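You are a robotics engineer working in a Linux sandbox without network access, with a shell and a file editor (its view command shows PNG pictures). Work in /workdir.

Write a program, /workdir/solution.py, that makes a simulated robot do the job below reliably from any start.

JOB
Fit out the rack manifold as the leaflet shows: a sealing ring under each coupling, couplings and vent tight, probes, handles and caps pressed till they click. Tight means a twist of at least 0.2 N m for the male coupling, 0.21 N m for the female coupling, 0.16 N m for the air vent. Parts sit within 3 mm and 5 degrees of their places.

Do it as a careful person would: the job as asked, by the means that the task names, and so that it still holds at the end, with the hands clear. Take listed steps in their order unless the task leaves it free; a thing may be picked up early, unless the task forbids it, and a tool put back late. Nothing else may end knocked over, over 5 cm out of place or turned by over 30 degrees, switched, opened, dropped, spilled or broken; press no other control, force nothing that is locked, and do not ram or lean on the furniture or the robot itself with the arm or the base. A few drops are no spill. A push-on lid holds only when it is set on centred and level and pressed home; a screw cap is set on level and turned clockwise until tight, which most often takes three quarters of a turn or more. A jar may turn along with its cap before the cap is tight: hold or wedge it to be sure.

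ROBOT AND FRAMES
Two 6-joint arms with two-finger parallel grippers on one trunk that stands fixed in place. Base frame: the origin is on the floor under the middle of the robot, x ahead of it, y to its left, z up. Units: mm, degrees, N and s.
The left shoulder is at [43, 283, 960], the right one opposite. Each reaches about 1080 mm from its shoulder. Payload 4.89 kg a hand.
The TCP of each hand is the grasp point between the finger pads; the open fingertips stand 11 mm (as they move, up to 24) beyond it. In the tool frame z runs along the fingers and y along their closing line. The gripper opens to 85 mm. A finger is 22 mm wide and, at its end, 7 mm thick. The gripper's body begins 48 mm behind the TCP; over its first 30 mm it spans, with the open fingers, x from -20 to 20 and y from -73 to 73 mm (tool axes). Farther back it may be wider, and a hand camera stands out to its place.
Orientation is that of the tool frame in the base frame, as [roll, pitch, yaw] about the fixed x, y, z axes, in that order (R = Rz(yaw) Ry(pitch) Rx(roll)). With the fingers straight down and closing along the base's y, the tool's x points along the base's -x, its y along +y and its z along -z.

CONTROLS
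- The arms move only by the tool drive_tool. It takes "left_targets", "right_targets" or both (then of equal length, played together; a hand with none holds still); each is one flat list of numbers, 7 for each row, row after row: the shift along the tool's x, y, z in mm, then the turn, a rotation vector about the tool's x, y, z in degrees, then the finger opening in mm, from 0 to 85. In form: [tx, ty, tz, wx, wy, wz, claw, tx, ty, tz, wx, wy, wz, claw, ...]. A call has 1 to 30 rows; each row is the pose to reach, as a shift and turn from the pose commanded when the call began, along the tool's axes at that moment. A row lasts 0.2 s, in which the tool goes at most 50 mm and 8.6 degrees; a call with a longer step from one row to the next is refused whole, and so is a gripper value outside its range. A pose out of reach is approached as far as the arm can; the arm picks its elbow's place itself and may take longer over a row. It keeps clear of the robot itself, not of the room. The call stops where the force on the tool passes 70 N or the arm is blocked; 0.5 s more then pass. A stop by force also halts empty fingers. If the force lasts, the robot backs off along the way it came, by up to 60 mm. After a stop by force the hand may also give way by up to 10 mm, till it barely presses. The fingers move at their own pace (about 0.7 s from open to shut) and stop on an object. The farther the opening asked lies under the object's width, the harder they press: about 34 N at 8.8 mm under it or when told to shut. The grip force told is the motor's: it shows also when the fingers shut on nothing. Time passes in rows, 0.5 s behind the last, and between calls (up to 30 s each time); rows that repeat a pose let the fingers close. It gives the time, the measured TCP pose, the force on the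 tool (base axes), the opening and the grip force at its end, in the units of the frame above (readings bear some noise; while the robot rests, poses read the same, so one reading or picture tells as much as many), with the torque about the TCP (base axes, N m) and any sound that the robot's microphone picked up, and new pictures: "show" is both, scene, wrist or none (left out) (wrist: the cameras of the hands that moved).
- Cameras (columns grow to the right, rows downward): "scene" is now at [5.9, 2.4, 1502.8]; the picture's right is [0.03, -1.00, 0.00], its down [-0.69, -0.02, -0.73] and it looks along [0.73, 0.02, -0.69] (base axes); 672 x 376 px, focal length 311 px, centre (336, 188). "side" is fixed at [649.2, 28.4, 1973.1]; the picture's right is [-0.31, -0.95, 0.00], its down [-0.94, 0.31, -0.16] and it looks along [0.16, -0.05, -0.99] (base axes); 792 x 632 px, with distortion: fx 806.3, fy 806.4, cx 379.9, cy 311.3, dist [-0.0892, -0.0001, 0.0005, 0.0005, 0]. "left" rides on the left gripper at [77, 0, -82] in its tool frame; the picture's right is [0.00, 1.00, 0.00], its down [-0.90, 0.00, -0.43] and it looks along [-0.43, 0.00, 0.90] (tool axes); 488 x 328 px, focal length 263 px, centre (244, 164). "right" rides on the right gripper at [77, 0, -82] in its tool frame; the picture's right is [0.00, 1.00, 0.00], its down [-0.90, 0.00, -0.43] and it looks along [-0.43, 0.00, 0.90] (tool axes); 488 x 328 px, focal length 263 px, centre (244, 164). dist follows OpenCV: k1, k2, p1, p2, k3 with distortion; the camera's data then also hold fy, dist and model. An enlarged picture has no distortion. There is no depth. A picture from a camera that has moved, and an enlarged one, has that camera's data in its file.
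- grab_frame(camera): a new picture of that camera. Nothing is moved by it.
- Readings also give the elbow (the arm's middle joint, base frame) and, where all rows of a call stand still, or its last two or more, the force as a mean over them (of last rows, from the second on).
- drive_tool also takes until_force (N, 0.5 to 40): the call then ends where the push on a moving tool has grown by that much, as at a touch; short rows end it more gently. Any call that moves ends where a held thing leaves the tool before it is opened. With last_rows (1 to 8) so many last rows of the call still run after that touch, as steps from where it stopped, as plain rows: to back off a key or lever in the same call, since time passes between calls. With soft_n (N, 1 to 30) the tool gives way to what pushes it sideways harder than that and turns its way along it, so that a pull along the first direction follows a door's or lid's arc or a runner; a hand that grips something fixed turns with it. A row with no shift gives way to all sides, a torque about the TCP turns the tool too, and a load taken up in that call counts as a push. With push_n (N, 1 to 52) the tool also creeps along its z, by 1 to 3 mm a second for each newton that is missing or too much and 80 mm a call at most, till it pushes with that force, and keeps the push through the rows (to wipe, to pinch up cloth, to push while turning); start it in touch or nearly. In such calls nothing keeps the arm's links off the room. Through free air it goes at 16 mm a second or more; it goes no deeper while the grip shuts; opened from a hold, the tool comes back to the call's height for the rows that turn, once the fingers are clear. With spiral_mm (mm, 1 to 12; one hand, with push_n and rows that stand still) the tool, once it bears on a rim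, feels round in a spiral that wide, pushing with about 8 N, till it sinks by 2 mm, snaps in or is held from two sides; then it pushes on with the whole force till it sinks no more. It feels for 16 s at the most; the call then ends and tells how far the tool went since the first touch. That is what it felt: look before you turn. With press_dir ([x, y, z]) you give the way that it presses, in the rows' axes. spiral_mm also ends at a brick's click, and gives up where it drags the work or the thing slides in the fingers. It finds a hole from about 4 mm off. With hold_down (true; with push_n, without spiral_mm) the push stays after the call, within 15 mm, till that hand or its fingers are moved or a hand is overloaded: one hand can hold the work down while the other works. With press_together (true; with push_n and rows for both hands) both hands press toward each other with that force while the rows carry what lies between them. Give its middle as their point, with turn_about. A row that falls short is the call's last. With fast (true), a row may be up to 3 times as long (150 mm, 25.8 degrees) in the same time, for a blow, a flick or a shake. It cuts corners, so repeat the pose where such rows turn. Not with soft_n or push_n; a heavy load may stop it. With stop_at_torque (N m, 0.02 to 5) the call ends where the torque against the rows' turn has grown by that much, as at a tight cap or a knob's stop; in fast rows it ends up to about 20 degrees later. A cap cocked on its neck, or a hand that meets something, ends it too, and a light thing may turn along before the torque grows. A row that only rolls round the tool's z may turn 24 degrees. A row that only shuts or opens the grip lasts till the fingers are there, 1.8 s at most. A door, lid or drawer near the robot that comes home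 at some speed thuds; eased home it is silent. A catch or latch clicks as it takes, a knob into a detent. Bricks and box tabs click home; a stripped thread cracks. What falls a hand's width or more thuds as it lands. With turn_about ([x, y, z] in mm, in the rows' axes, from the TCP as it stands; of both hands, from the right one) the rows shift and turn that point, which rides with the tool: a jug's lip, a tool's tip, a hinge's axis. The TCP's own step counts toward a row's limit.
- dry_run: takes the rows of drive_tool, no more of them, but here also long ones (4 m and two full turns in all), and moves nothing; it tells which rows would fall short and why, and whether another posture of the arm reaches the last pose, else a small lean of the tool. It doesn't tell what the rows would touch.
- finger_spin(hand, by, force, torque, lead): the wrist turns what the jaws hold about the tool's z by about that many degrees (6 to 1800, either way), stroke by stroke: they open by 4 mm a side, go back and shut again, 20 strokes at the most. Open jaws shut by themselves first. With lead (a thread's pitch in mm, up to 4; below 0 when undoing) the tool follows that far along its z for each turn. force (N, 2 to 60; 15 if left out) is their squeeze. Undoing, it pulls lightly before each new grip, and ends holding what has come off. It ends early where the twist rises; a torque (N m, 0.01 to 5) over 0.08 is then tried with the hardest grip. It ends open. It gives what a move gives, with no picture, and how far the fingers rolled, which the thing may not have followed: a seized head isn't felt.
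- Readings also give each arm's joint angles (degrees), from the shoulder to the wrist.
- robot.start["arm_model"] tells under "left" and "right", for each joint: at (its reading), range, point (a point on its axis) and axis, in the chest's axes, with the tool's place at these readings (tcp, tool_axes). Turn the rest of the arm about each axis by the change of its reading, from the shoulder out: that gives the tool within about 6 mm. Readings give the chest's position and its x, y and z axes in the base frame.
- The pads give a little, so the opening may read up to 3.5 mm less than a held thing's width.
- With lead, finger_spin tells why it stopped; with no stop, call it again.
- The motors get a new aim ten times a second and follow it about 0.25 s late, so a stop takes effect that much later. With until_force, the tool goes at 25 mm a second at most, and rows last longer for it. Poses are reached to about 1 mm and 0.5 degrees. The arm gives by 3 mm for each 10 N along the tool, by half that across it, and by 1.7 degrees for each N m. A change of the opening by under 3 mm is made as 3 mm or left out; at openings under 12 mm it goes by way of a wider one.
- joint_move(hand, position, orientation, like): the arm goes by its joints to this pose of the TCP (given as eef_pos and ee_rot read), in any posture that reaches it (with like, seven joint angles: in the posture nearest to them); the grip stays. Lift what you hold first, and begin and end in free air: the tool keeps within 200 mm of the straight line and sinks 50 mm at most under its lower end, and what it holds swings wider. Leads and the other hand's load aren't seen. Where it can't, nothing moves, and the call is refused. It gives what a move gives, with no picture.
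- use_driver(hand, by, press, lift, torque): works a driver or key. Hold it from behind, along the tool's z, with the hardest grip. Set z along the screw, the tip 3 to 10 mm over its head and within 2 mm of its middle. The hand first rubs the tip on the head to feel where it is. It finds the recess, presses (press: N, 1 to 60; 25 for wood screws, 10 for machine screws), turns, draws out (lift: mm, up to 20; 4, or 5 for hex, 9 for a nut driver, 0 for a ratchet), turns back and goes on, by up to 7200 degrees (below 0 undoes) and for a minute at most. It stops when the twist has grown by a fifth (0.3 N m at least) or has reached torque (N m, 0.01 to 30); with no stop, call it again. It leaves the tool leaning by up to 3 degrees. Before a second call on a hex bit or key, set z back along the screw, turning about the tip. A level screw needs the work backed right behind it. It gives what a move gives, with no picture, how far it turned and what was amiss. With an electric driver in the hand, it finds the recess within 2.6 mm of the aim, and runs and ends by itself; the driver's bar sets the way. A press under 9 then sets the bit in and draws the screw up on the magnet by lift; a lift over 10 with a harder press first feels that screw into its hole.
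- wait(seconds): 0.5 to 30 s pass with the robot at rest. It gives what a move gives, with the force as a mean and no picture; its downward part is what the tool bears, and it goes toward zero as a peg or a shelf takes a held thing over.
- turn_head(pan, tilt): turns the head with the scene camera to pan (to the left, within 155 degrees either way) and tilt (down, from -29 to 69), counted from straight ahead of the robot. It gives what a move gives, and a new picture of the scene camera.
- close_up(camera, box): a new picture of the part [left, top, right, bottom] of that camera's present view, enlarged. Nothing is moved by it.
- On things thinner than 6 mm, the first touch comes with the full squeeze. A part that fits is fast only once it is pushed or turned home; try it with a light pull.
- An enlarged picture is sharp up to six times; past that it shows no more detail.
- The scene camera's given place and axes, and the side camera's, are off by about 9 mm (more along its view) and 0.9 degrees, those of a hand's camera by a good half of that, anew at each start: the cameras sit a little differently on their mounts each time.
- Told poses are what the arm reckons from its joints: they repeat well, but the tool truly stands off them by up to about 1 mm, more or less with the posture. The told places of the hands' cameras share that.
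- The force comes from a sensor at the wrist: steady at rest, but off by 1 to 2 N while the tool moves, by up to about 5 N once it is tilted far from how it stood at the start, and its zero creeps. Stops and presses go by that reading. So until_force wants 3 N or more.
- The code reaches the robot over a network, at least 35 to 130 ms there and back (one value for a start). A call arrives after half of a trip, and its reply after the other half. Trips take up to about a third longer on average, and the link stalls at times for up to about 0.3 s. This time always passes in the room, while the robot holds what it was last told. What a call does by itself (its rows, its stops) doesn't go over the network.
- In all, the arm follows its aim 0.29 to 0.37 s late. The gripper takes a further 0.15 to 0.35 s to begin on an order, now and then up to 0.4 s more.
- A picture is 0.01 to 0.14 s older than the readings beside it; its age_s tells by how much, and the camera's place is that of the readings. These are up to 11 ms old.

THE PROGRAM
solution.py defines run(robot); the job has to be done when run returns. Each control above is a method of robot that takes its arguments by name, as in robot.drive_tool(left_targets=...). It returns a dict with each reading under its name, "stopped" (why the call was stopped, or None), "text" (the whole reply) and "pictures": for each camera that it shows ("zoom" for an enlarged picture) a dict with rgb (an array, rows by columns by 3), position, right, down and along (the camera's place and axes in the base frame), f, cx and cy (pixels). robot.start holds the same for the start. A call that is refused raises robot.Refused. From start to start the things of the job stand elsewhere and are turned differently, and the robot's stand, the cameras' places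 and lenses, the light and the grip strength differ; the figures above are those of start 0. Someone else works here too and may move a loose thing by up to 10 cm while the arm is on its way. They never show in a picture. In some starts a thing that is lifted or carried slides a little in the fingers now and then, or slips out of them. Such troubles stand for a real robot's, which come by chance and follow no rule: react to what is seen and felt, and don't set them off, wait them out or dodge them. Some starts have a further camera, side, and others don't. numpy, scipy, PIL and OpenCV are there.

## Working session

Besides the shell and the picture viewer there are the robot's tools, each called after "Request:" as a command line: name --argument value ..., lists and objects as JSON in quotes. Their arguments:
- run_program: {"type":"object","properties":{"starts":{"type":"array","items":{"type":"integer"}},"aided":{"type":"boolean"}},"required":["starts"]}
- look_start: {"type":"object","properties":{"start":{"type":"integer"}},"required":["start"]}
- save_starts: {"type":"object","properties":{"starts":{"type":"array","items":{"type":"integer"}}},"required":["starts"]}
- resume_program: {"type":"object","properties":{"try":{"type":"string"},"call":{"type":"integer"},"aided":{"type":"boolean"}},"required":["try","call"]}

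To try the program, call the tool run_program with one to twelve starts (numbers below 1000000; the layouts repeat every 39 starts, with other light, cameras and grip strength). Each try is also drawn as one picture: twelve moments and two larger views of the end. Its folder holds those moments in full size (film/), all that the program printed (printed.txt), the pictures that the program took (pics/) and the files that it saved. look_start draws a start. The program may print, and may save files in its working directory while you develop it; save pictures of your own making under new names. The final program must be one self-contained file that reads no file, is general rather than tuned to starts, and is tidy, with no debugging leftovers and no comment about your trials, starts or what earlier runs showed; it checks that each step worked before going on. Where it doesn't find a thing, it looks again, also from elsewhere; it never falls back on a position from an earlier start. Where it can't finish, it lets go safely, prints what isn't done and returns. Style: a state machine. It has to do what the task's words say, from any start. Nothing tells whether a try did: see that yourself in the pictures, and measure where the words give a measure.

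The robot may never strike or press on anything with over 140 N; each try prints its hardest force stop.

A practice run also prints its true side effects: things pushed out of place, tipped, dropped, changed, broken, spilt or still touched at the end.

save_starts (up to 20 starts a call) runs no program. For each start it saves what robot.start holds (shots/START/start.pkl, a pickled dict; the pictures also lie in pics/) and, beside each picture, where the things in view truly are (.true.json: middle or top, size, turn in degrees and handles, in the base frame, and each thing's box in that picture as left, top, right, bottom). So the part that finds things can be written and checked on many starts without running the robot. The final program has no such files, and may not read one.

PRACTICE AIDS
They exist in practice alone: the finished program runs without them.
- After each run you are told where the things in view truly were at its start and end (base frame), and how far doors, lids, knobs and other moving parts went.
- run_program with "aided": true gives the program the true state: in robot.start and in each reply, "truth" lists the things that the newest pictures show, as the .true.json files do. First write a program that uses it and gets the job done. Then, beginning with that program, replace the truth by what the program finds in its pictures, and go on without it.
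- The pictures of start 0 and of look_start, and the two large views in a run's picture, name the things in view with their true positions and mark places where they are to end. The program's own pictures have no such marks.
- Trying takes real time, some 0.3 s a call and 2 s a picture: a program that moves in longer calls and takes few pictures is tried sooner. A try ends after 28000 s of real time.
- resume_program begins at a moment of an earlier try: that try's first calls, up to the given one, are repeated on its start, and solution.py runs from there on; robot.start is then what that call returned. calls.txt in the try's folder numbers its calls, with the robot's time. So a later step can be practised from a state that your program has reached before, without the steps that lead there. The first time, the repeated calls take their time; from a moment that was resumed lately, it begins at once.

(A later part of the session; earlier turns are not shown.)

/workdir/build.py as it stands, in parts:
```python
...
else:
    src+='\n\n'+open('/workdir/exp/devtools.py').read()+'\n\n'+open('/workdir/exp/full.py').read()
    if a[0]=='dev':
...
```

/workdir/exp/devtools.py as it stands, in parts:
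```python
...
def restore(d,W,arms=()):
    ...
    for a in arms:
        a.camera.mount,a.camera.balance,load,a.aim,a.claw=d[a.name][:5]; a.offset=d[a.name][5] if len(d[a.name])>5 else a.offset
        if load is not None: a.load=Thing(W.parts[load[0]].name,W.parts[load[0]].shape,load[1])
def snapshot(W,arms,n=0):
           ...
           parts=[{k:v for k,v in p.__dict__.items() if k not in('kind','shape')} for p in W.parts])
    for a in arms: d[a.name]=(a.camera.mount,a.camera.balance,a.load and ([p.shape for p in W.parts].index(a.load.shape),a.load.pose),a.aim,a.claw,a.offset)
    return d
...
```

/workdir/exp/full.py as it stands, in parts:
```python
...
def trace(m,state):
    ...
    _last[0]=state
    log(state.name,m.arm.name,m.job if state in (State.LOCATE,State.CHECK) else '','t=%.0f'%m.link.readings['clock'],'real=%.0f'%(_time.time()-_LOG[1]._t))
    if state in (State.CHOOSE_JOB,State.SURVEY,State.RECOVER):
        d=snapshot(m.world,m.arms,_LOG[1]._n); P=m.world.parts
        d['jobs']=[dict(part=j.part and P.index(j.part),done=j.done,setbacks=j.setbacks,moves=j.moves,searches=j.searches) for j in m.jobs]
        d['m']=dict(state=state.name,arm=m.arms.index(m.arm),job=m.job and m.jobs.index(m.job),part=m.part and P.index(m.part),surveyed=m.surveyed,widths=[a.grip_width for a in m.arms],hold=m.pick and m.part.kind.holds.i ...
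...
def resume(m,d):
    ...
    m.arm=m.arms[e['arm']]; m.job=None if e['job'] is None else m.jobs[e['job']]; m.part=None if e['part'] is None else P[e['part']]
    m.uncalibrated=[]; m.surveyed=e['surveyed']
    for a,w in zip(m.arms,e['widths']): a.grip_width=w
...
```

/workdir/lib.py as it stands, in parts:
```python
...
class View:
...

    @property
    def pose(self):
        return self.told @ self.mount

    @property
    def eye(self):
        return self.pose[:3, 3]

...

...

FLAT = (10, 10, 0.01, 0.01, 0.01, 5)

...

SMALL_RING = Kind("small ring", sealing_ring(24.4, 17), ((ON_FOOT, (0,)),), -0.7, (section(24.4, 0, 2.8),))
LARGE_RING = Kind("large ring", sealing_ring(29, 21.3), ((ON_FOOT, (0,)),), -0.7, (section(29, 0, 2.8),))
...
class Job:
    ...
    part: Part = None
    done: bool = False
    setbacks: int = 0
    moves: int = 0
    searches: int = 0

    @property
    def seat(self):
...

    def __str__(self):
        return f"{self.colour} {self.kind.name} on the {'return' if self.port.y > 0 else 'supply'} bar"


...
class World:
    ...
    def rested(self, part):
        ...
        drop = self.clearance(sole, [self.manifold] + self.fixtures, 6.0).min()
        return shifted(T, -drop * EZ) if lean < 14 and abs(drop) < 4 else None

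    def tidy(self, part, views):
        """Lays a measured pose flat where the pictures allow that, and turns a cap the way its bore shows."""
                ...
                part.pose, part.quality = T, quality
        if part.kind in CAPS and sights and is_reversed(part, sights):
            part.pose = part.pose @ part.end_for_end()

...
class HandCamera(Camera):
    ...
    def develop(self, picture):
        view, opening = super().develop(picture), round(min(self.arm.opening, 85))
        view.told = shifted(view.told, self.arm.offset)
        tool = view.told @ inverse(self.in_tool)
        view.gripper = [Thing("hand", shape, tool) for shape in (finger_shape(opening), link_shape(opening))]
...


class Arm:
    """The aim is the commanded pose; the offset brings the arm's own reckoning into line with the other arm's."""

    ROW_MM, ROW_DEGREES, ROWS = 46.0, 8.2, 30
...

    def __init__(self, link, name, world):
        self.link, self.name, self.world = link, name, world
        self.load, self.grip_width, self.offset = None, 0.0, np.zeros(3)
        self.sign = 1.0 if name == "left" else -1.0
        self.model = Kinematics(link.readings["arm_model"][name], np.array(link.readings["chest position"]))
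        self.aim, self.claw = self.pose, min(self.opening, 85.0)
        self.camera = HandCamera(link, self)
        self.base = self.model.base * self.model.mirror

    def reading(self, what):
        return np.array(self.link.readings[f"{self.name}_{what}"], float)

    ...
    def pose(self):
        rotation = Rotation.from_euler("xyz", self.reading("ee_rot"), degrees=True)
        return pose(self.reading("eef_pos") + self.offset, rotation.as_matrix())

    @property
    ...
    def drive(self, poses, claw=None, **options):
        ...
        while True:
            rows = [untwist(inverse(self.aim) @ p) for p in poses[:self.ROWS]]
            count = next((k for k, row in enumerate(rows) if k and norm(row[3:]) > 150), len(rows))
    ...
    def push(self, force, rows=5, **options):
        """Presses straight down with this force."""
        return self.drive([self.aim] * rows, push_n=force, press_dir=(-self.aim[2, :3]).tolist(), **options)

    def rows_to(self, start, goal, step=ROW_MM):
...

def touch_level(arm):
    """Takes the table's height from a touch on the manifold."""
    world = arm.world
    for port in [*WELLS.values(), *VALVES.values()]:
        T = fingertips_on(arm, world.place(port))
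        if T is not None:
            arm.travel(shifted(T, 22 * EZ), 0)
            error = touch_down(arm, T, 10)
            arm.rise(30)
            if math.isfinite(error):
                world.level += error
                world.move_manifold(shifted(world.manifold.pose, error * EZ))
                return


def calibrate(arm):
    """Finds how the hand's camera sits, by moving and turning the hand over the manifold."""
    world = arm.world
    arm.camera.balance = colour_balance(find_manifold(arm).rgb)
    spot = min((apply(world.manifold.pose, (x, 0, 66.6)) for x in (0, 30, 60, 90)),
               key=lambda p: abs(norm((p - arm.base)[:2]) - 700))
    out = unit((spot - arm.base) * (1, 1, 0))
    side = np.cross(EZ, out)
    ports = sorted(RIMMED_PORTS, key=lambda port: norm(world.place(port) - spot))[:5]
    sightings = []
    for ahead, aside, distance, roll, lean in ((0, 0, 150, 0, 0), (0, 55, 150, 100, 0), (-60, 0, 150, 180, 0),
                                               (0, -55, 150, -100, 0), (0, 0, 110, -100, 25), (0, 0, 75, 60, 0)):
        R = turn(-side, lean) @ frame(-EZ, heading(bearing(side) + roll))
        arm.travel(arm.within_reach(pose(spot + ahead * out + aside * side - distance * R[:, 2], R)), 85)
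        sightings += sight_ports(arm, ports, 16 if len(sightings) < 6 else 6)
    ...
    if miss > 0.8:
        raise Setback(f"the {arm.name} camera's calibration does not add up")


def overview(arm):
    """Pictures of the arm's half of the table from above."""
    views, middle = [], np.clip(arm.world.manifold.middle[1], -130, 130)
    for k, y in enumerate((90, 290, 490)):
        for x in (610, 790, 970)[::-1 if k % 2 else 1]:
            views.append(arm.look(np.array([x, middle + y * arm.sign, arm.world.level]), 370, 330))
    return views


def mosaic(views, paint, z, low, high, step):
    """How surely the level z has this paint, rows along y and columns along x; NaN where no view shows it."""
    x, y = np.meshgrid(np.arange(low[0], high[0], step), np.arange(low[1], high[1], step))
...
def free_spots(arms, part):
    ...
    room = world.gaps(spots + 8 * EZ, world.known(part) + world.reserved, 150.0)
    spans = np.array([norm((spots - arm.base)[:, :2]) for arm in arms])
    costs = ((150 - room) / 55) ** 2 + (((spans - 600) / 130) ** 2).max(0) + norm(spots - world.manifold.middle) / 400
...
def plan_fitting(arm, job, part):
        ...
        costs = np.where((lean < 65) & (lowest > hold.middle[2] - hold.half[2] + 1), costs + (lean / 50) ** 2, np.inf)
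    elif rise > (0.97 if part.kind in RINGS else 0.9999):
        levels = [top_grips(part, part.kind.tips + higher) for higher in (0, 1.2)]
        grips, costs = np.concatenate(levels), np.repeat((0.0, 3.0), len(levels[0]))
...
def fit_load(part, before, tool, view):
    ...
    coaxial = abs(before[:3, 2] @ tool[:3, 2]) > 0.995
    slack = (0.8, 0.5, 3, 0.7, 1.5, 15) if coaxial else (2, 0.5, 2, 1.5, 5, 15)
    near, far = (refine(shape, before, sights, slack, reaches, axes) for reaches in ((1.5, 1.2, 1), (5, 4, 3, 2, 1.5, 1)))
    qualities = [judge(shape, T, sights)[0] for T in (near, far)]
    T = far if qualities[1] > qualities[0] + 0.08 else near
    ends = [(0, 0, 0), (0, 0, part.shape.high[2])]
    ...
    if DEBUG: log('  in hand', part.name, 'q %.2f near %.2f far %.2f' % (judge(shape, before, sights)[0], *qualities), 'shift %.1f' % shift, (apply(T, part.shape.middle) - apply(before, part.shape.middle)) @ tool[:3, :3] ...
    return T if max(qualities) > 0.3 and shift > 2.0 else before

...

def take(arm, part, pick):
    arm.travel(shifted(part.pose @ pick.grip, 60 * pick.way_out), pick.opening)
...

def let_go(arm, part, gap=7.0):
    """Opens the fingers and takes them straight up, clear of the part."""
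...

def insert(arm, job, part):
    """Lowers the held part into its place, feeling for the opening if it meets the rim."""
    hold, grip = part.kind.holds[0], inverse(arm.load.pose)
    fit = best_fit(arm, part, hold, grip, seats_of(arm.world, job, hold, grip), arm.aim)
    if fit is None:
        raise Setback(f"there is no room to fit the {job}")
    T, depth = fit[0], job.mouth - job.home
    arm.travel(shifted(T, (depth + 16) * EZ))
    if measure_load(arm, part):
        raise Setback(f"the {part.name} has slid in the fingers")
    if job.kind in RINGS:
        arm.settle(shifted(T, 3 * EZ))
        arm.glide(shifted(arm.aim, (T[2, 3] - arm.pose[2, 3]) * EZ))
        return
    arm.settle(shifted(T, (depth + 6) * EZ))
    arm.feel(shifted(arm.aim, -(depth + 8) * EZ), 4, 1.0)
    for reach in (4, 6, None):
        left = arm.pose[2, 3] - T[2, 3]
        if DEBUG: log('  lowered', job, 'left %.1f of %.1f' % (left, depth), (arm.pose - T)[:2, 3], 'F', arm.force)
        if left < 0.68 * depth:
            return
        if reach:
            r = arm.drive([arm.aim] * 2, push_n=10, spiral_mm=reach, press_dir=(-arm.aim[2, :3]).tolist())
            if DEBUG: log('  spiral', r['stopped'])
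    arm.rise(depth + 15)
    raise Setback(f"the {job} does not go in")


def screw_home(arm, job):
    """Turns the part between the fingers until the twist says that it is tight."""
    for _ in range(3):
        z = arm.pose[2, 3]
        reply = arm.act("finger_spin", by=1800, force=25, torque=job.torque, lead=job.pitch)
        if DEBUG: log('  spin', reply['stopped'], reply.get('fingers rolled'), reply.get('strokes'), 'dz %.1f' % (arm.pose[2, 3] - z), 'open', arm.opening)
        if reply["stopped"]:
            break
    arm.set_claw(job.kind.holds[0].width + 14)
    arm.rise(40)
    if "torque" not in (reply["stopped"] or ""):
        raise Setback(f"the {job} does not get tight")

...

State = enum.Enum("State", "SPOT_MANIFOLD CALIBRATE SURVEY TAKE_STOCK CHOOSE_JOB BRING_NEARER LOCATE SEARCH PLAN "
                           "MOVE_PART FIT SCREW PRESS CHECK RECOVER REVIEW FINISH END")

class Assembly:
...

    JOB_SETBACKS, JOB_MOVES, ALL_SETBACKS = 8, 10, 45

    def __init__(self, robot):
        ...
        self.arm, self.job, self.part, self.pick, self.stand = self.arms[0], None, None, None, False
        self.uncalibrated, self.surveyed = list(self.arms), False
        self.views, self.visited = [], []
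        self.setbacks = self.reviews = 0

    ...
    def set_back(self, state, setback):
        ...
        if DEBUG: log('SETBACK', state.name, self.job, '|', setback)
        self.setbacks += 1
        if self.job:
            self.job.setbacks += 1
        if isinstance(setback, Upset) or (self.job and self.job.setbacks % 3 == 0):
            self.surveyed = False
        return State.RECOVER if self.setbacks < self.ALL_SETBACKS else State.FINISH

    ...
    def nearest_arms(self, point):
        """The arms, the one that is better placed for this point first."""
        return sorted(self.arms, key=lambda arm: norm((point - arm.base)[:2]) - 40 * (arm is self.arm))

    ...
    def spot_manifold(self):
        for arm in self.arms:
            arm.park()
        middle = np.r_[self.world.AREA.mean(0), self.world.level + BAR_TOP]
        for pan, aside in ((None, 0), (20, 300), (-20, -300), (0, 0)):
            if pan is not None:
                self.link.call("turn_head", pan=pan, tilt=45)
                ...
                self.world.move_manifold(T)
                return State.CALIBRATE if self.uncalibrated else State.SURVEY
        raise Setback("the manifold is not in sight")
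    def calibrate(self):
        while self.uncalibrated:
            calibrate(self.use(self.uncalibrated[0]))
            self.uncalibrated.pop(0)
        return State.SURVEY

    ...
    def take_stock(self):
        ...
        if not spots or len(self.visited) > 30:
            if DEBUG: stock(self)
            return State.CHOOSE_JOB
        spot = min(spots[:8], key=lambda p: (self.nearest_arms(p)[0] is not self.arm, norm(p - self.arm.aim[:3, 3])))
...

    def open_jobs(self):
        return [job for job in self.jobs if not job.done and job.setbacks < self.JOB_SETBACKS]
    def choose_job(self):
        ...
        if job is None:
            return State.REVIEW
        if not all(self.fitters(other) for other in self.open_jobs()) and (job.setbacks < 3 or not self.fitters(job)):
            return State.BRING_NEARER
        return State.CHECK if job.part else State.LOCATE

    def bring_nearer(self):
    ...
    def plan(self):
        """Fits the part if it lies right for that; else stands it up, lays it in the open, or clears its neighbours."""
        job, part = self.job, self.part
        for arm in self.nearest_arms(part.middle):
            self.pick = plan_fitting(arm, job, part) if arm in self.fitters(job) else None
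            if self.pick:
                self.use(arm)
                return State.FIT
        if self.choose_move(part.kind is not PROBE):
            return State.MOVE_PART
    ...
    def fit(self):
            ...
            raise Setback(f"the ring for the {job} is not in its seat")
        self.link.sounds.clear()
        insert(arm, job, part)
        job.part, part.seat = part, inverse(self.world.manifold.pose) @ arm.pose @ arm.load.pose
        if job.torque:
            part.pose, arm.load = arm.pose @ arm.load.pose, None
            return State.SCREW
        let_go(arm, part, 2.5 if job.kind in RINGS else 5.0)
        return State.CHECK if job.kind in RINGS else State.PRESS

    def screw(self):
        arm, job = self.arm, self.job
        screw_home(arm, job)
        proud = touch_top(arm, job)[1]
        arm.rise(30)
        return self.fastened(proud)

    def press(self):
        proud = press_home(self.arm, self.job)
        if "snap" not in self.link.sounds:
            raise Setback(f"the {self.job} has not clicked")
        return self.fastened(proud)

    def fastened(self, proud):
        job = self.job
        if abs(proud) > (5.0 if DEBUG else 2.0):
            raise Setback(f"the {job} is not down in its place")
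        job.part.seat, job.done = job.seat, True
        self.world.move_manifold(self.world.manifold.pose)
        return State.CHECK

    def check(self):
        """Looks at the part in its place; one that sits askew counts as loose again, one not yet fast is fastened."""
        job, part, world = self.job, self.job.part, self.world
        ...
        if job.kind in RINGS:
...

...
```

```bash
cd /workdir && cat > e_tmp.py <<'E'
from ed import *
# --- arm: height model
sub('h_arm.py','''        view.told = shifted(view.told, self.arm.offset)
''','''        view.told = self.arm.corrected(view.told @ inverse(self.in_tool)) @ self.in_tool
''')
sub('h_arm.py','''    """The aim is the commanded pose; the offset brings the arm's own reckoning into line with the other arm's."""
''','''    """The aim is the commanded pose. The arm's own reckoning is corrected by an offset and, for each span, a height."""
''')
sub('h_arm.py','''        self.load, self.grip_width, self.offset = None, 0.0, np.zeros(3)
''','''        self.load, self.grip_width = None, 0.0
        self.offset, self.heights = np.zeros(2), {}
''')
sub('h_arm.py','''        self.aim, self.claw = self.pose, min(self.opening, 85.0)
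        self.camera = HandCamera(link, self)
        self.base = self.model.base * self.model.mirror
''','''        self.base = self.model.base * self.model.mirror
        self.aim, self.claw = self.pose, min(self.opening, 85.0)
        self.camera = HandCamera(link, self)
''')
sub('h_arm.py','''        return pose(self.reading("eef_pos") + self.offset, rotation.as_matrix())
''','''        return self.corrected(pose(self.reading("eef_pos"), rotation.as_matrix()))

    def span(self, point):
        return norm((point - self.base)[..., :2])

    def corrected(self, T, sign=1.0):
        """A pose of the arm's own reckoning in the common frame, or with the other sign the reverse."""
        height = np.interp(self.span(T[:3, 3]), *zip(*sorted(self.heights.items()))) if self.heights else 0.0
        return shifted(T, sign * np.r_[self.offset, height])

    def correct(self, point, shift):
        """Learns that the hand stands this much off its reckoning at this point."""
        told = self.corrected(self.aim, -1)
        self.offset = self.offset + shift[:2]
        self.heights[self.span(point)] = self.corrected(pose(point))[2, 3] - point[2] + shift[2]
        self.aim = self.corrected(told)
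''')
sub('h_arm.py','''            rows = [untwist(inverse(self.aim) @ p) for p in poses[:self.ROWS]]''',
'''            rows = [untwist(inverse(self.corrected(self.aim, -1)) @ self.corrected(p, -1)) for p in poses[:self.ROWS]]''')
sub('h_arm.py','''        """Presses straight down with this force."""
        return self.drive([self.aim] * rows, push_n=force, press_dir=(-self.aim[2, :3]).tolist(), **options)
''','''        """Presses straight down with this force, then eases off; returns why it was stopped, or None."""
        stop = self.drive([self.aim] * rows, push_n=force, press_dir=(-self.aim[2, :3]).tolist(), **options)
        if not stop:
            self.drive([shifted(self.aim, self.GIVE * force * EZ)])
        return stop
''')
f='/workdir/exp/devtools.py'
sub(f,"a.offset=d[a.name][5] if len(d[a.name])>5 else a.offset","a.offset,a.heights=d[a.name][5] if len(d[a.name])>5 else (a.offset,{})")
sub(f,"a.aim,a.claw,a.offset)","a.aim,a.claw,(a.offset,a.heights))")
sub('/workdir/exp/full.py',"m.uncalibrated=[];","m.findings={a:None for a in m.arms}; m.levelled=True;")
sub('/workdir/exp/full.py',"searches=j.searches)","searches=j.searches,tries=j.tries)")
sub('/workdir/exp/full.py',"(State.LOCATE,State.CHECK)","(State.LOCATE,State.FEEL_SEAT)")
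# --- survey
between('j_survey.py','def touch_level','def calibrate(arm)','''def touch_level(arm):
    """Takes the table's height from a touch on the manifold; returns the point that was touched."""
    world = arm.world
    for port in [*WELLS.values(), *VALVES.values()]:
        T = fingertips_on(arm, world.place(port))
        if T is not None:
            arm.travel(shifted(T, 22 * EZ), 0)
            error = touch_down(arm, T, 10)
            arm.rise(30)
            if math.isfinite(error):
                world.level += error
                world.move_manifold(shifted(world.manifold.pose, error * EZ))
                return world.place(port)
    return world.manifold.middle


def touch_table(arm, spot):
    """Feels the table at a free spot, since the arm's reckoning of heights changes with its span."""
    T = fingertips_on(arm, spot)
    if T is not None:
        arm.travel(shifted(T, 22 * EZ), 0)
        error = touch_down(arm, T, 6)
        if DEBUG: log('  table', arm.name, spot, 'error %.1f' % error, arm.heights)
        if abs(error) < 3.5:
            arm.correct(spot, -error * EZ)
        arm.rise(30)


''')
sub('j_survey.py','''    """Finds how the hand's camera sits, by moving and turning the hand over the manifold."""''',
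'''    """Finds how the hand's camera sits; returns the manifold's pose as this arm has it, and where it was touched."""''')
sub('j_survey.py','''    touch_level(arm)
    miss''','''    touched = touch_level(arm)
    miss''')
sub('j_survey.py','''calibration does not add up")
''','''calibration does not add up")
    return world.manifold.pose, touched


def reconcile(world, findings):
    """Brings both arms' reckonings to one frame, halfway between them, unless the manifold was moved meanwhile."""
    first, second = (T for T, _ in findings.values())
    stayed = norm((first - second)[:2, 3]) < 5
    common = blend(first, second, 0.5) if stayed else shifted(second, (first - second)[2, 3] / 2 * EZ)
    for arm, (T, touched) in findings.items():
        arm.correct(touched, (common - T)[:3, 3] * (stayed, stayed, 1))
    world.level = common[2, 3]
    world.move_manifold(common)
''')
sub('j_survey.py','key=lambda p: abs(norm((p - arm.base)[:2]) - 700))','key=lambda p: abs(arm.span(p) - 700))')
sub('k_grips.py','np.array([norm((spots - arm.base)[:, :2]) for arm in arms])','np.array([arm.span(spots) for arm in arms])')
# --- world
sub('g_world.py','if lean < 14 and abs(drop) < 4 else None','if lean < (25 if part.kind in RINGS else 14) and abs(drop) < 5 else None')
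between('g_world.py','    def tidy(self','        if part.kind in CAPS and sights','''    def centre_post(self, ring):
        """Shifts the tray so that the post which bears this ring stands right under it."""
        for tray in (fixture for fixture in self.fixtures if fixture.name == "tray"):
            for post in tray.shape.pieces[1:]:
                off = ring.middle - apply(tray.pose, post.middle + post.half[2] * EZ)
                if norm(off[:2]) < 6.5 and -1 < off[2] < 7:
                    tray.pose = shifted(tray.pose, off * (1, 1, 0))

    def tidy(self, part, views):
        """Lays a measured pose flat where the pictures allow that, and turns a cap the way its bore shows."""
        if part.kind in RINGS:
            self.centre_post(part)
        sights, T = self.sights(views, part.middle, part), self.rested(part)
        if T is not None:
            afloat, T = (refine(part.shape, T, sights, slack, (2, 1.5, 1)) for slack in (LEVEL, FLAT))
            alone = self.gaps(apply(T, part.shape.skin(4.0)) + 3 * EZ, self.known(part)).min() > 2.5
            quality = judge(part.shape, afloat, sights)[0]
            if DEBUG: log('  rest', part.name, apply(T, part.shape.middle) - part.middle, 'lean %.1f' % angle_between(T[2, :3], part.pose[2, :3]), 'q %.2f -> %.2f' % (part.quality, quality), alone)
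            if quality > part.quality - (0.25 if alone else 0.07):
                part.pose, part.quality = T, quality
''')
sub('e_fitting.py','FLAT = (10, 10, 0.01, 0.01, 0.01, 5)','FLAT, LEVEL = (10, 10, 0.01, 0.01, 0.01, 5), (10, 10, 3, 0.01, 0.01, 5)')
sub('f_parts.py',"((ON_FOOT, (0,)),), -0.7,","((ON_FOOT, (0,)),), -1.0,",0)
sub('f_parts.py',"    searches: int = 0\n","    searches: int = 0\n    tries: int = 0\n")
sub('f_parts.py','''    def __str__(self):
        return f"{self.colour}''','''    @property
    def depth(self):
        return self.mouth - self.home

    def __str__(self):
        return f"{self.colour}''')
# --- grips
sub('k_grips.py','''    elif rise > (0.97 if part.kind in RINGS else 0.9999):
        levels = [top_grips(part, part.kind.tips + higher) for higher in (0, 1.2)]''','''    elif rise > (0.5 if part.kind in RINGS else 0.9999):
        levels = [top_grips(part, part.kind.tips + higher) for higher in (0, 1.45)]''')
# --- handling
sub('l_handling.py','''    slack = (0.8, 0.5, 3, 0.7, 1.5, 15) if coaxial else (2, 0.5, 2, 1.5, 5, 15)
    near, far = (refine(shape, before, sights, slack, reaches, axes) for reaches in ((1.5, 1.2, 1), (5, 4, 3, 2, 1.5, 1)))
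''','''    slack = (2, 0.5, 3, 1.5, 5, 15)
    near = refine(shape, before, sights, (0.4, 0.3, 3, 0.05, 0.05, 15) if coaxial else slack, (2, 1.5, 1), axes)
    far = refine(shape, before, sights, slack, (5, 4, 3, 2, 1.5, 1), axes)
''')
sub('l_handling.py','qualities[0] + 0.08','qualities[0] + 0.12')
sub('l_handling.py','shift > 2.0 else before','shift > 1.7 else before')
between('l_handling.py','def take(','def let_go','''def feel_support(arm, T):
    """Touches the surface under the open fingers; returns how much higher it lies than was thought."""
    world = arm.world
    corners = finger_shape(round(arm.opening)).skin(3.0)
    tips = apply(T, corners[corners[:, 2] > corners[:, 2].max() - 0.1])
    drops = np.arange(-1, 14, 0.1)
    under = world.clearance(tips - drops[:, None, None] * EZ, world.known()).min(1) <= 0
    drop = drops[under.argmax()]
    if under.any() and arm.feel(shifted(T, -(drop + 3) * EZ), 4, 1.2):
        error = arm.pose[2, 3] - T[2, 3] + drop
        if DEBUG: log('  support', 'drop %.1f error %.1f' % (drop, error))
        return error if abs(error) < 3 else 0.0
    return 0.0


def take(arm, part, pick):
    arm.travel(shifted(part.pose @ pick.grip, 60 * pick.way_out), pick.opening)
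    look_before_taking(arm, part)
    T = part.pose @ pick.grip
    above, is_thin = shifted(T, 60 * pick.way_out), part.kind in RINGS
    arm.glide(shifted(T, 40 * pick.way_out))
    if arm.feel(shifted(T, 2 * is_thin * EZ), 7, 5.0):
        if DEBUG: log('  met', arm.pose[:3, 3] - T[:3, 3], arm.force)
        arm.glide(above)
        raise Setback(f"the fingers met something on their way to the {part.name}")
    if is_thin:
        part.pose = shifted(part.pose, feel_support(arm, T) * EZ)
        T = part.pose @ pick.grip
    arm.settle(T)
    width = arm.set_claw(pick.hold.width - (2 if is_thin else 9))
    if DEBUG: log('  grip', part.name, 'width', width, 'of', pick.hold.width, 'force', arm.reading('finger_force'), 'tilt %.0f' % angle_between(T[:3, 2], -EZ), 'cost %.1f' % pick.cost, 'patch on pad', apply(inverse(pick.grip), pick.hold.middle) - (0, 0, finger_tip(pick.hold.width)), 'miss', (arm.pose - T)[:3, 3])
    held = inverse(arm.pose) @ part.pose
    held[1, 3] -= apply(held, pick.hold.middle)[1]
    if not -3.5 < width - pick.hold.width < 2 or arm.reading("finger_force") < 6:
        fault = f"the fingers did not close on the {part.name}"
    else:
        arm.load, arm.grip_width = Thing(part.name, part.shape, held), width
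        before = part.pose
        part.lose(part.middle)
        if not arm.feel(shifted(T, 10 * pick.way_out), 10, 4.0):
            arm.glide(above, step=25.0)
            measure_load(arm, part)
            return
        arm.glide(T)
        arm.load, part.pose, fault = None, before, f"the {part.name} is stuck"
    arm.set_claw(pick.opening)
    arm.glide(above)
    raise Setback(fault)


''')
# --- mounting
between('m_mounting.py','def insert(',None,'''def insert(arm, job, part):
    """Lowers the held part into its place, feeling for the opening if it meets the rim."""
    world, hold = arm.world, part.kind.holds[0]
    for _ in range(3):
        grip = inverse(arm.load.pose)
        fit = best_fit(arm, part, hold, grip, seats_of(world, job, hold, grip), arm.aim)
        if fit is None:
            raise Setback(f"there is no room to fit the {job}")
        T = fit[0]
        arm.travel(shifted(T, (job.depth + 16) * EZ))
        if not measure_load(arm, part):
            break
    else:
        raise Setback(f"the {part.name} keeps sliding in the fingers")
    if job.kind in RINGS:
        arm.settle(shifted(T, 3 * EZ))
        arm.feel(shifted(arm.aim, -5 * EZ), 3, 1.0)
        if DEBUG: log('  lowered', job, (arm.pose - T)[:3, 3])
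        return
    arm.settle(shifted(T, (job.depth + 6) * EZ))
    arm.feel(shifted(arm.aim, -(job.depth + 8) * EZ), 4, 1.0)
    stop = None
    for spiral in ({}, {"spiral_mm": 4}, {"spiral_mm": 6}, None):
        left = arm.pose[2, 3] - T[2, 3]
        if DEBUG: log('  lowered', job, 'left %.1f of %.1f' % (left, job.depth), (arm.pose - T)[:2, 3], 'F', arm.force, (stop or '')[30:60])
        if left < (job.depth - 1.2 if stop else 0.68 * job.depth):
            dragged = (arm.pose - T)[:3, 3] * (1, 1, 0)
            world.move_manifold(shifted(world.manifold.pose, dragged * (norm(dragged) > 3 and not stop)))
            return
        if spiral is not None:
            stop = arm.push(10, 2 if spiral else 5, **spiral)
    arm.rise(job.depth + 15)
    raise Setback(f"the {job} does not go in")


def grip_in_place(arm, job, proud):
    """Sets the open fingers round a part that stands in its port."""
    world, part, hold = arm.world, job.part, job.kind.holds[0]
    seats = shifted(world.manifold.pose @ job.seat, proud * EZ) @ spins(10)
    fit = best_fit(arm, part, hold, top_grips(part, job.kind.tips)[0], seats, arm.aim)
    if fit is None:
        raise Setback(f"there is no room to take hold of the {job}")
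    arm.travel(shifted(fit[0], 45 * EZ), hold.width + 12)
    if arm.feel(fit[0], 7, 5.0):
        raise Setback(f"the fingers met something on their way to the {job}")


def screw_home(arm, job):
    """Turns the part between the fingers until the twist says that it is tight; a second try first undoes it a little."""
    if job.tries > 1:
        arm.act("finger_spin", by=-540, force=25, lead=-job.pitch)
    for _ in range(3):
        stop = arm.act("finger_spin", by=1800, force=25, torque=job.torque, lead=job.pitch)["stopped"]
        if DEBUG: log('  spin', stop, arm.link.readings.get('fingers rolled'), arm.link.readings.get('strokes'), 'z %.1f' % arm.pose[2, 3], 'open', arm.opening)
        if stop:
            break
    arm.set_claw(job.kind.holds[0].width + 14)
    arm.rise(40)
    if "torque" not in (stop or ""):
        raise Setback(f"the {job} does not get tight")


def fingertips_at_home(arm, job):
    """The pose in which the closed fingertips rest on the job's part once it is home."""
    height = 20.0 if job.kind is HANDLE else job.part.shape.high[2]
    T = fingertips_on(arm, apply(arm.world.manifold.pose @ job.seat, height * EZ))
    if T is None:
        raise Setback(f"the fingertips do not reach the {job}")
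    return T


def touch_top(arm, job):
    """Sets the closed fingertips on the part; returns how far it stands proud."""
    T = fingertips_at_home(arm, job)
    arm.travel(shifted(T, (job.depth + 12) * EZ), 0)
    proud = touch_down(arm, T, job.depth + 4)
    if DEBUG: log('  top', job, 'proud %.1f' % proud)
    return proud


def press_home(arm, job):
    """Presses on with the fingertips, harder and harder, until the part clicks."""
    for force in (15, 25, 35, 45, 52):
        if job.clicked:
            return
        arm.link.sounds.clear()
        arm.push(force, 6)
        job.clicked = "snap" in arm.link.sounds
        if DEBUG: log('  press', force, 'z %.1f' % arm.pose[2, 3], arm.force)
''')
sub('f_parts.py',"    done: bool = False\n","    clicked: bool = False\n    done: bool = False\n")
sub('/workdir/exp/full.py',"tries=j.tries)","tries=j.tries,clicked=j.clicked)")
# --- machine
sub('n_machine.py','''"SPOT_MANIFOLD CALIBRATE SURVEY TAKE_STOCK CHOOSE_JOB BRING_NEARER LOCATE SEARCH PLAN "
                           "MOVE_PART FIT SCREW PRESS CHECK RECOVER REVIEW FINISH END")''','''"SPOT_MANIFOLD CALIBRATE SURVEY TAKE_STOCK FEEL_TABLE CHOOSE_JOB BRING_NEARER LOCATE SEARCH "
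                           "PLAN MOVE_PART FIT CHECK_RING FEEL_SEAT SCREW PRESS CHECK_HOME RECOVER FINISH END")''')
sub('n_machine.py','JOB_SETBACKS, JOB_MOVES, ALL_SETBACKS = 8, 10, 45','JOB_SETBACKS, JOB_MOVES, JOB_TRIES, ALL_SETBACKS = 10, 16, 3, 40')
sub('n_machine.py','''        self.uncalibrated, self.surveyed = list(self.arms), False
''','''        self.findings, self.surveyed, self.levelled = {}, False, False
''')
sub('n_machine.py','self.setbacks = self.reviews = 0','self.setbacks = self.failed_recoveries = 0')
sub('n_machine.py','''        self.setbacks += 1
        if self.job:''','''        self.setbacks += 1
        self.failed_recoveries = self.failed_recoveries + 1 if state is State.RECOVER else 0
        if self.job:''')
sub('n_machine.py','return State.RECOVER if self.setbacks < self.ALL_SETBACKS else State.FINISH','return State.RECOVER if self.setbacks < self.ALL_SETBACKS and self.failed_recoveries < 5 else State.FINISH')
sub('n_machine.py','key=lambda arm: norm((point - arm.base)[:2]) - 40','key=lambda arm: arm.span(point) - 40')
sub('n_machine.py','return State.CALIBRATE if self.uncalibrated else State.SURVEY','return State.CALIBRATE if len(self.findings) < 2 else State.SURVEY')
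between('n_machine.py','        while self.uncalibrated:','        return State.SURVEY','''        for arm in self.arms:
            if arm not in self.findings:
                self.findings[arm] = calibrate(self.use(arm))
        reconcile(self.world, self.findings)
''')
sub('n_machine.py','''            if DEBUG: stock(self)
            return State.CHOOSE_JOB''','''            if DEBUG: stock(self)
            return State.CHOOSE_JOB if self.levelled else State.FEEL_TABLE''')
sub('n_machine.py','''    def open_jobs(self):''','''    def feel_table(self):
        self.levelled = True
        for arm in sorted(self.arms, key=lambda arm: arm is not self.arm):
            for spot, _ in free_spots([arm], None)[:1]:
                touch_table(self.use(arm), spot)
        return State.CHOOSE_JOB

    def open_jobs(self):''')
sub('n_machine.py','            return State.REVIEW\n','            return State.FINISH\n')
sub('n_machine.py','''        return State.CHECK if job.part else State.LOCATE
''','''        if job.part is None:
            return State.LOCATE
        self.use(self.arm if self.arm in self.fitters(job) else self.fitters(job)[0])
        return State.CHECK_RING if job.kind in RINGS else State.FEEL_SEAT
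''')
sub('n_machine.py','''        job, part = self.job, self.part
        for arm in self.nearest_arms(part.middle):
            self.pick''','''        job, part = self.job, self.part
        off = inverse(self.world.manifold.pose @ job.seat) @ part.pose
        if norm(off[:2, 3]) < 3 and off[2, 3] < job.depth - 1.2 and off[2, 2] > 0.995 and job.tries < self.JOB_TRIES:
            job.part, part.seat = part, job.seat @ off
            return State.CHOOSE_JOB
        for arm in self.nearest_arms(part.middle):
            self.pick''')
between('n_machine.py','        self.link.sounds.clear()\n        insert','    def finish(self)','''        self.link.sounds.clear()
        insert(arm, job, part)
        job.part, job.tries, job.clicked = part, 0, "snap" in self.link.sounds
        part.seat, held = inverse(self.world.manifold.pose) @ arm.pose @ arm.load.pose, arm.load.pose
        if job.torque and norm(held[:2, 3]) < 1.5 and angle_between(held[:3, 2], -EZ) < 2.5:
            part.pose, arm.load = arm.pose @ held, None
            return State.SCREW
        let_go(arm, part, 2.5 if job.kind in RINGS else 5.0)
        return State.CHECK_RING if job.kind in RINGS else State.FEEL_SEAT

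    def give_up_seat(self):
        """From now on the job's part counts as lying loose somewhere near its place."""
        job = self.job
        job.part.lose(self.world.place(job.port))
        job.part = None
        raise Setback(f"the {job} does not sit in its place")

    def accept(self):
        job = self.job
        job.part.seat, job.done = job.seat, True
        self.world.move_manifold(self.world.manifold.pose)
        print(f"Fitted: the {job}.")
        return State.CHOOSE_JOB

    def check_ring(self):
        self.job.tries += 1
        if ring_offset(self.world, self.job, locate_place(self.arm, self.job)) > 2.0:
            self.give_up_seat()
        return self.accept()

    def feel_seat(self):
        """Touches the part that was put in its place, to see whether it can be fastened there."""
        arm, job = self.arm, self.job
        proud = touch_top(arm, job)
        if not -3 < proud < job.depth - 1.2 or job.tries >= self.JOB_TRIES:
            arm.rise(30)
            self.give_up_seat()
        if not job.torque:
            return State.PRESS
        arm.rise(15)
        grip_in_place(arm, job, proud)
        return State.SCREW

    def screw(self):
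        self.job.tries += 1
        screw_home(self.arm, self.job)
        return State.CHECK_HOME

    def press(self):
        self.job.tries += 1
        press_home(self.arm, self.job)
        self.arm.rise(6, 6.0)
        if not self.job.clicked:
            raise Setback(f"the {self.job} has not clicked")
        return State.CHECK_HOME

    def check_home(self):
        """A part that has clicked or got tight must also stand at the right height."""
        proud = touch_top(self.arm, self.job)
        self.arm.rise(30)
        if abs(proud) > 2.3:
            self.job.clicked = False
            raise Setback(f"the {self.job} is not down in its place")
        return self.accept()

    def recover(self):
        """Gets the hand free and empty, then takes up the work where it stands."""
        arm = self.arm
        if arm.load and not still_holds(arm):
            self.part.lose(arm.pose[:3, 3])
            arm.load = None
        if arm.load and self.failed_recoveries > 1:
            abandon(arm, self.part)
        if arm.room([arm.aim], arm.opening, self.world.known(), arm.load) < 15:
            arm.feel(arm.within_reach(shifted(arm.aim, 50 * EZ), 3), 12, 5.0)
        if arm.load:
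            set_down(arm, self.part, self.pick.hold, self.part.kind is not PROBE, self.spots())
        return State.CHOOSE_JOB if self.surveyed else State.SPOT_MANIFOLD

''')
sub('n_machine.py','''                    arm.feel(shifted(arm.aim, (self.world.level - arm.aim[2, 3]) * EZ), 5, 5.0)
                    let_go(arm, self.part)
''','''                    abandon(arm, self.part)
''')
open('/workdir/src/l_handling.py','a').write('''

def abandon(arm, part):
    """Lowers the held part onto whatever is under it and lets it go there."""
    arm.feel(shifted(arm.aim, (arm.world.level - arm.aim[2, 3]) * EZ), 5, 5.0)
    let_go(arm, part)
    part.lose(part.middle)
''')
E
python3 e_tmp.py && python3 build.py dev && python3 -m pyflakes lib.py 2>&1 | grep -v "'log'\|'keep'\|'trace'\|'stock'" | head; cat fake.py | head -50
```

```text
python3.13: No module named pyflakes
"""kinematic dry check of an experiment: fake.py START"""
import sys, pickle, runpy, os, numpy as np
from lib import *
class Fake:
    class Refused(Exception): pass
    def __init__(s,n):
        s.start=pickle.load(open(f'/workdir/shots/{n}/start.pkl','rb')); s.st={k:v for k,v in s.start.items() if k!='pictures'}
    def drive_tool(s,**kw):
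        for h in ('left','right'):
            if h+'_targets' in kw:
                r=np.array(kw[h+'_targets']).reshape(-1,7); T=pose(s.st[h+'_eef_pos'],Rotation.from_euler('xyz',s.st[h+'_ee_rot'],degrees=True).as_matrix())@twist(r[-1])
                s.st[h+'_eef_pos']=list(T[:3,3]); s.st[h+'_ee_rot']=list(Rotation.from_matrix(T[:3,:3]).as_euler('xyz',degrees=True)); s.st[h+'_opening']=r[-1,6]
                if '-v' in sys.argv: print(h,T[:3,3].round())
        return dict(s.st)
    def grab_frame(s,camera): return {'pictures':{camera:s.start['pictures'][camera]}}
    def close_up(s,camera,box): return {'pictures':{'zoom':s.start['pictures'][camera]}}
    def __getattr__(s,n): return lambda **kw: dict(s.st)
os.chdir('/tmp'); runpy.run_path('/workdir/solution.py')['run'](Fake(int(sys.argv[1])))
```

```bash
cd /workdir && ls && wc -l src/*
```

```text
build.py
dev.py
e_tmp.py
ed.py
exp
fake.py
hv.py
last.py
lib.py
ortho_all.py
pics
runs
shots
solution.py
src
start0
t1.py
t10.py
t11.py
t12.py
t2.py
t3.py
t4.py
t5.py
t6.py
t7.py
t8.py
t9.py
t_kin.py
tile.py
util_dump.py
zo.py
   109 src/a_geometry.py
    65 src/b_kinematics.py
   118 src/c_camera.py
   199 src/d_shapes.py
   231 src/e_fitting.py
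   156 src/f_parts.py
   231 src/g_world.py
   337 src/h_arm.py
   257 src/j_survey.py
   227 src/k_grips.py
   140 src/l_handling.py
   193 src/m_mounting.py
   336 src/n_machine.py
  2599 total
```

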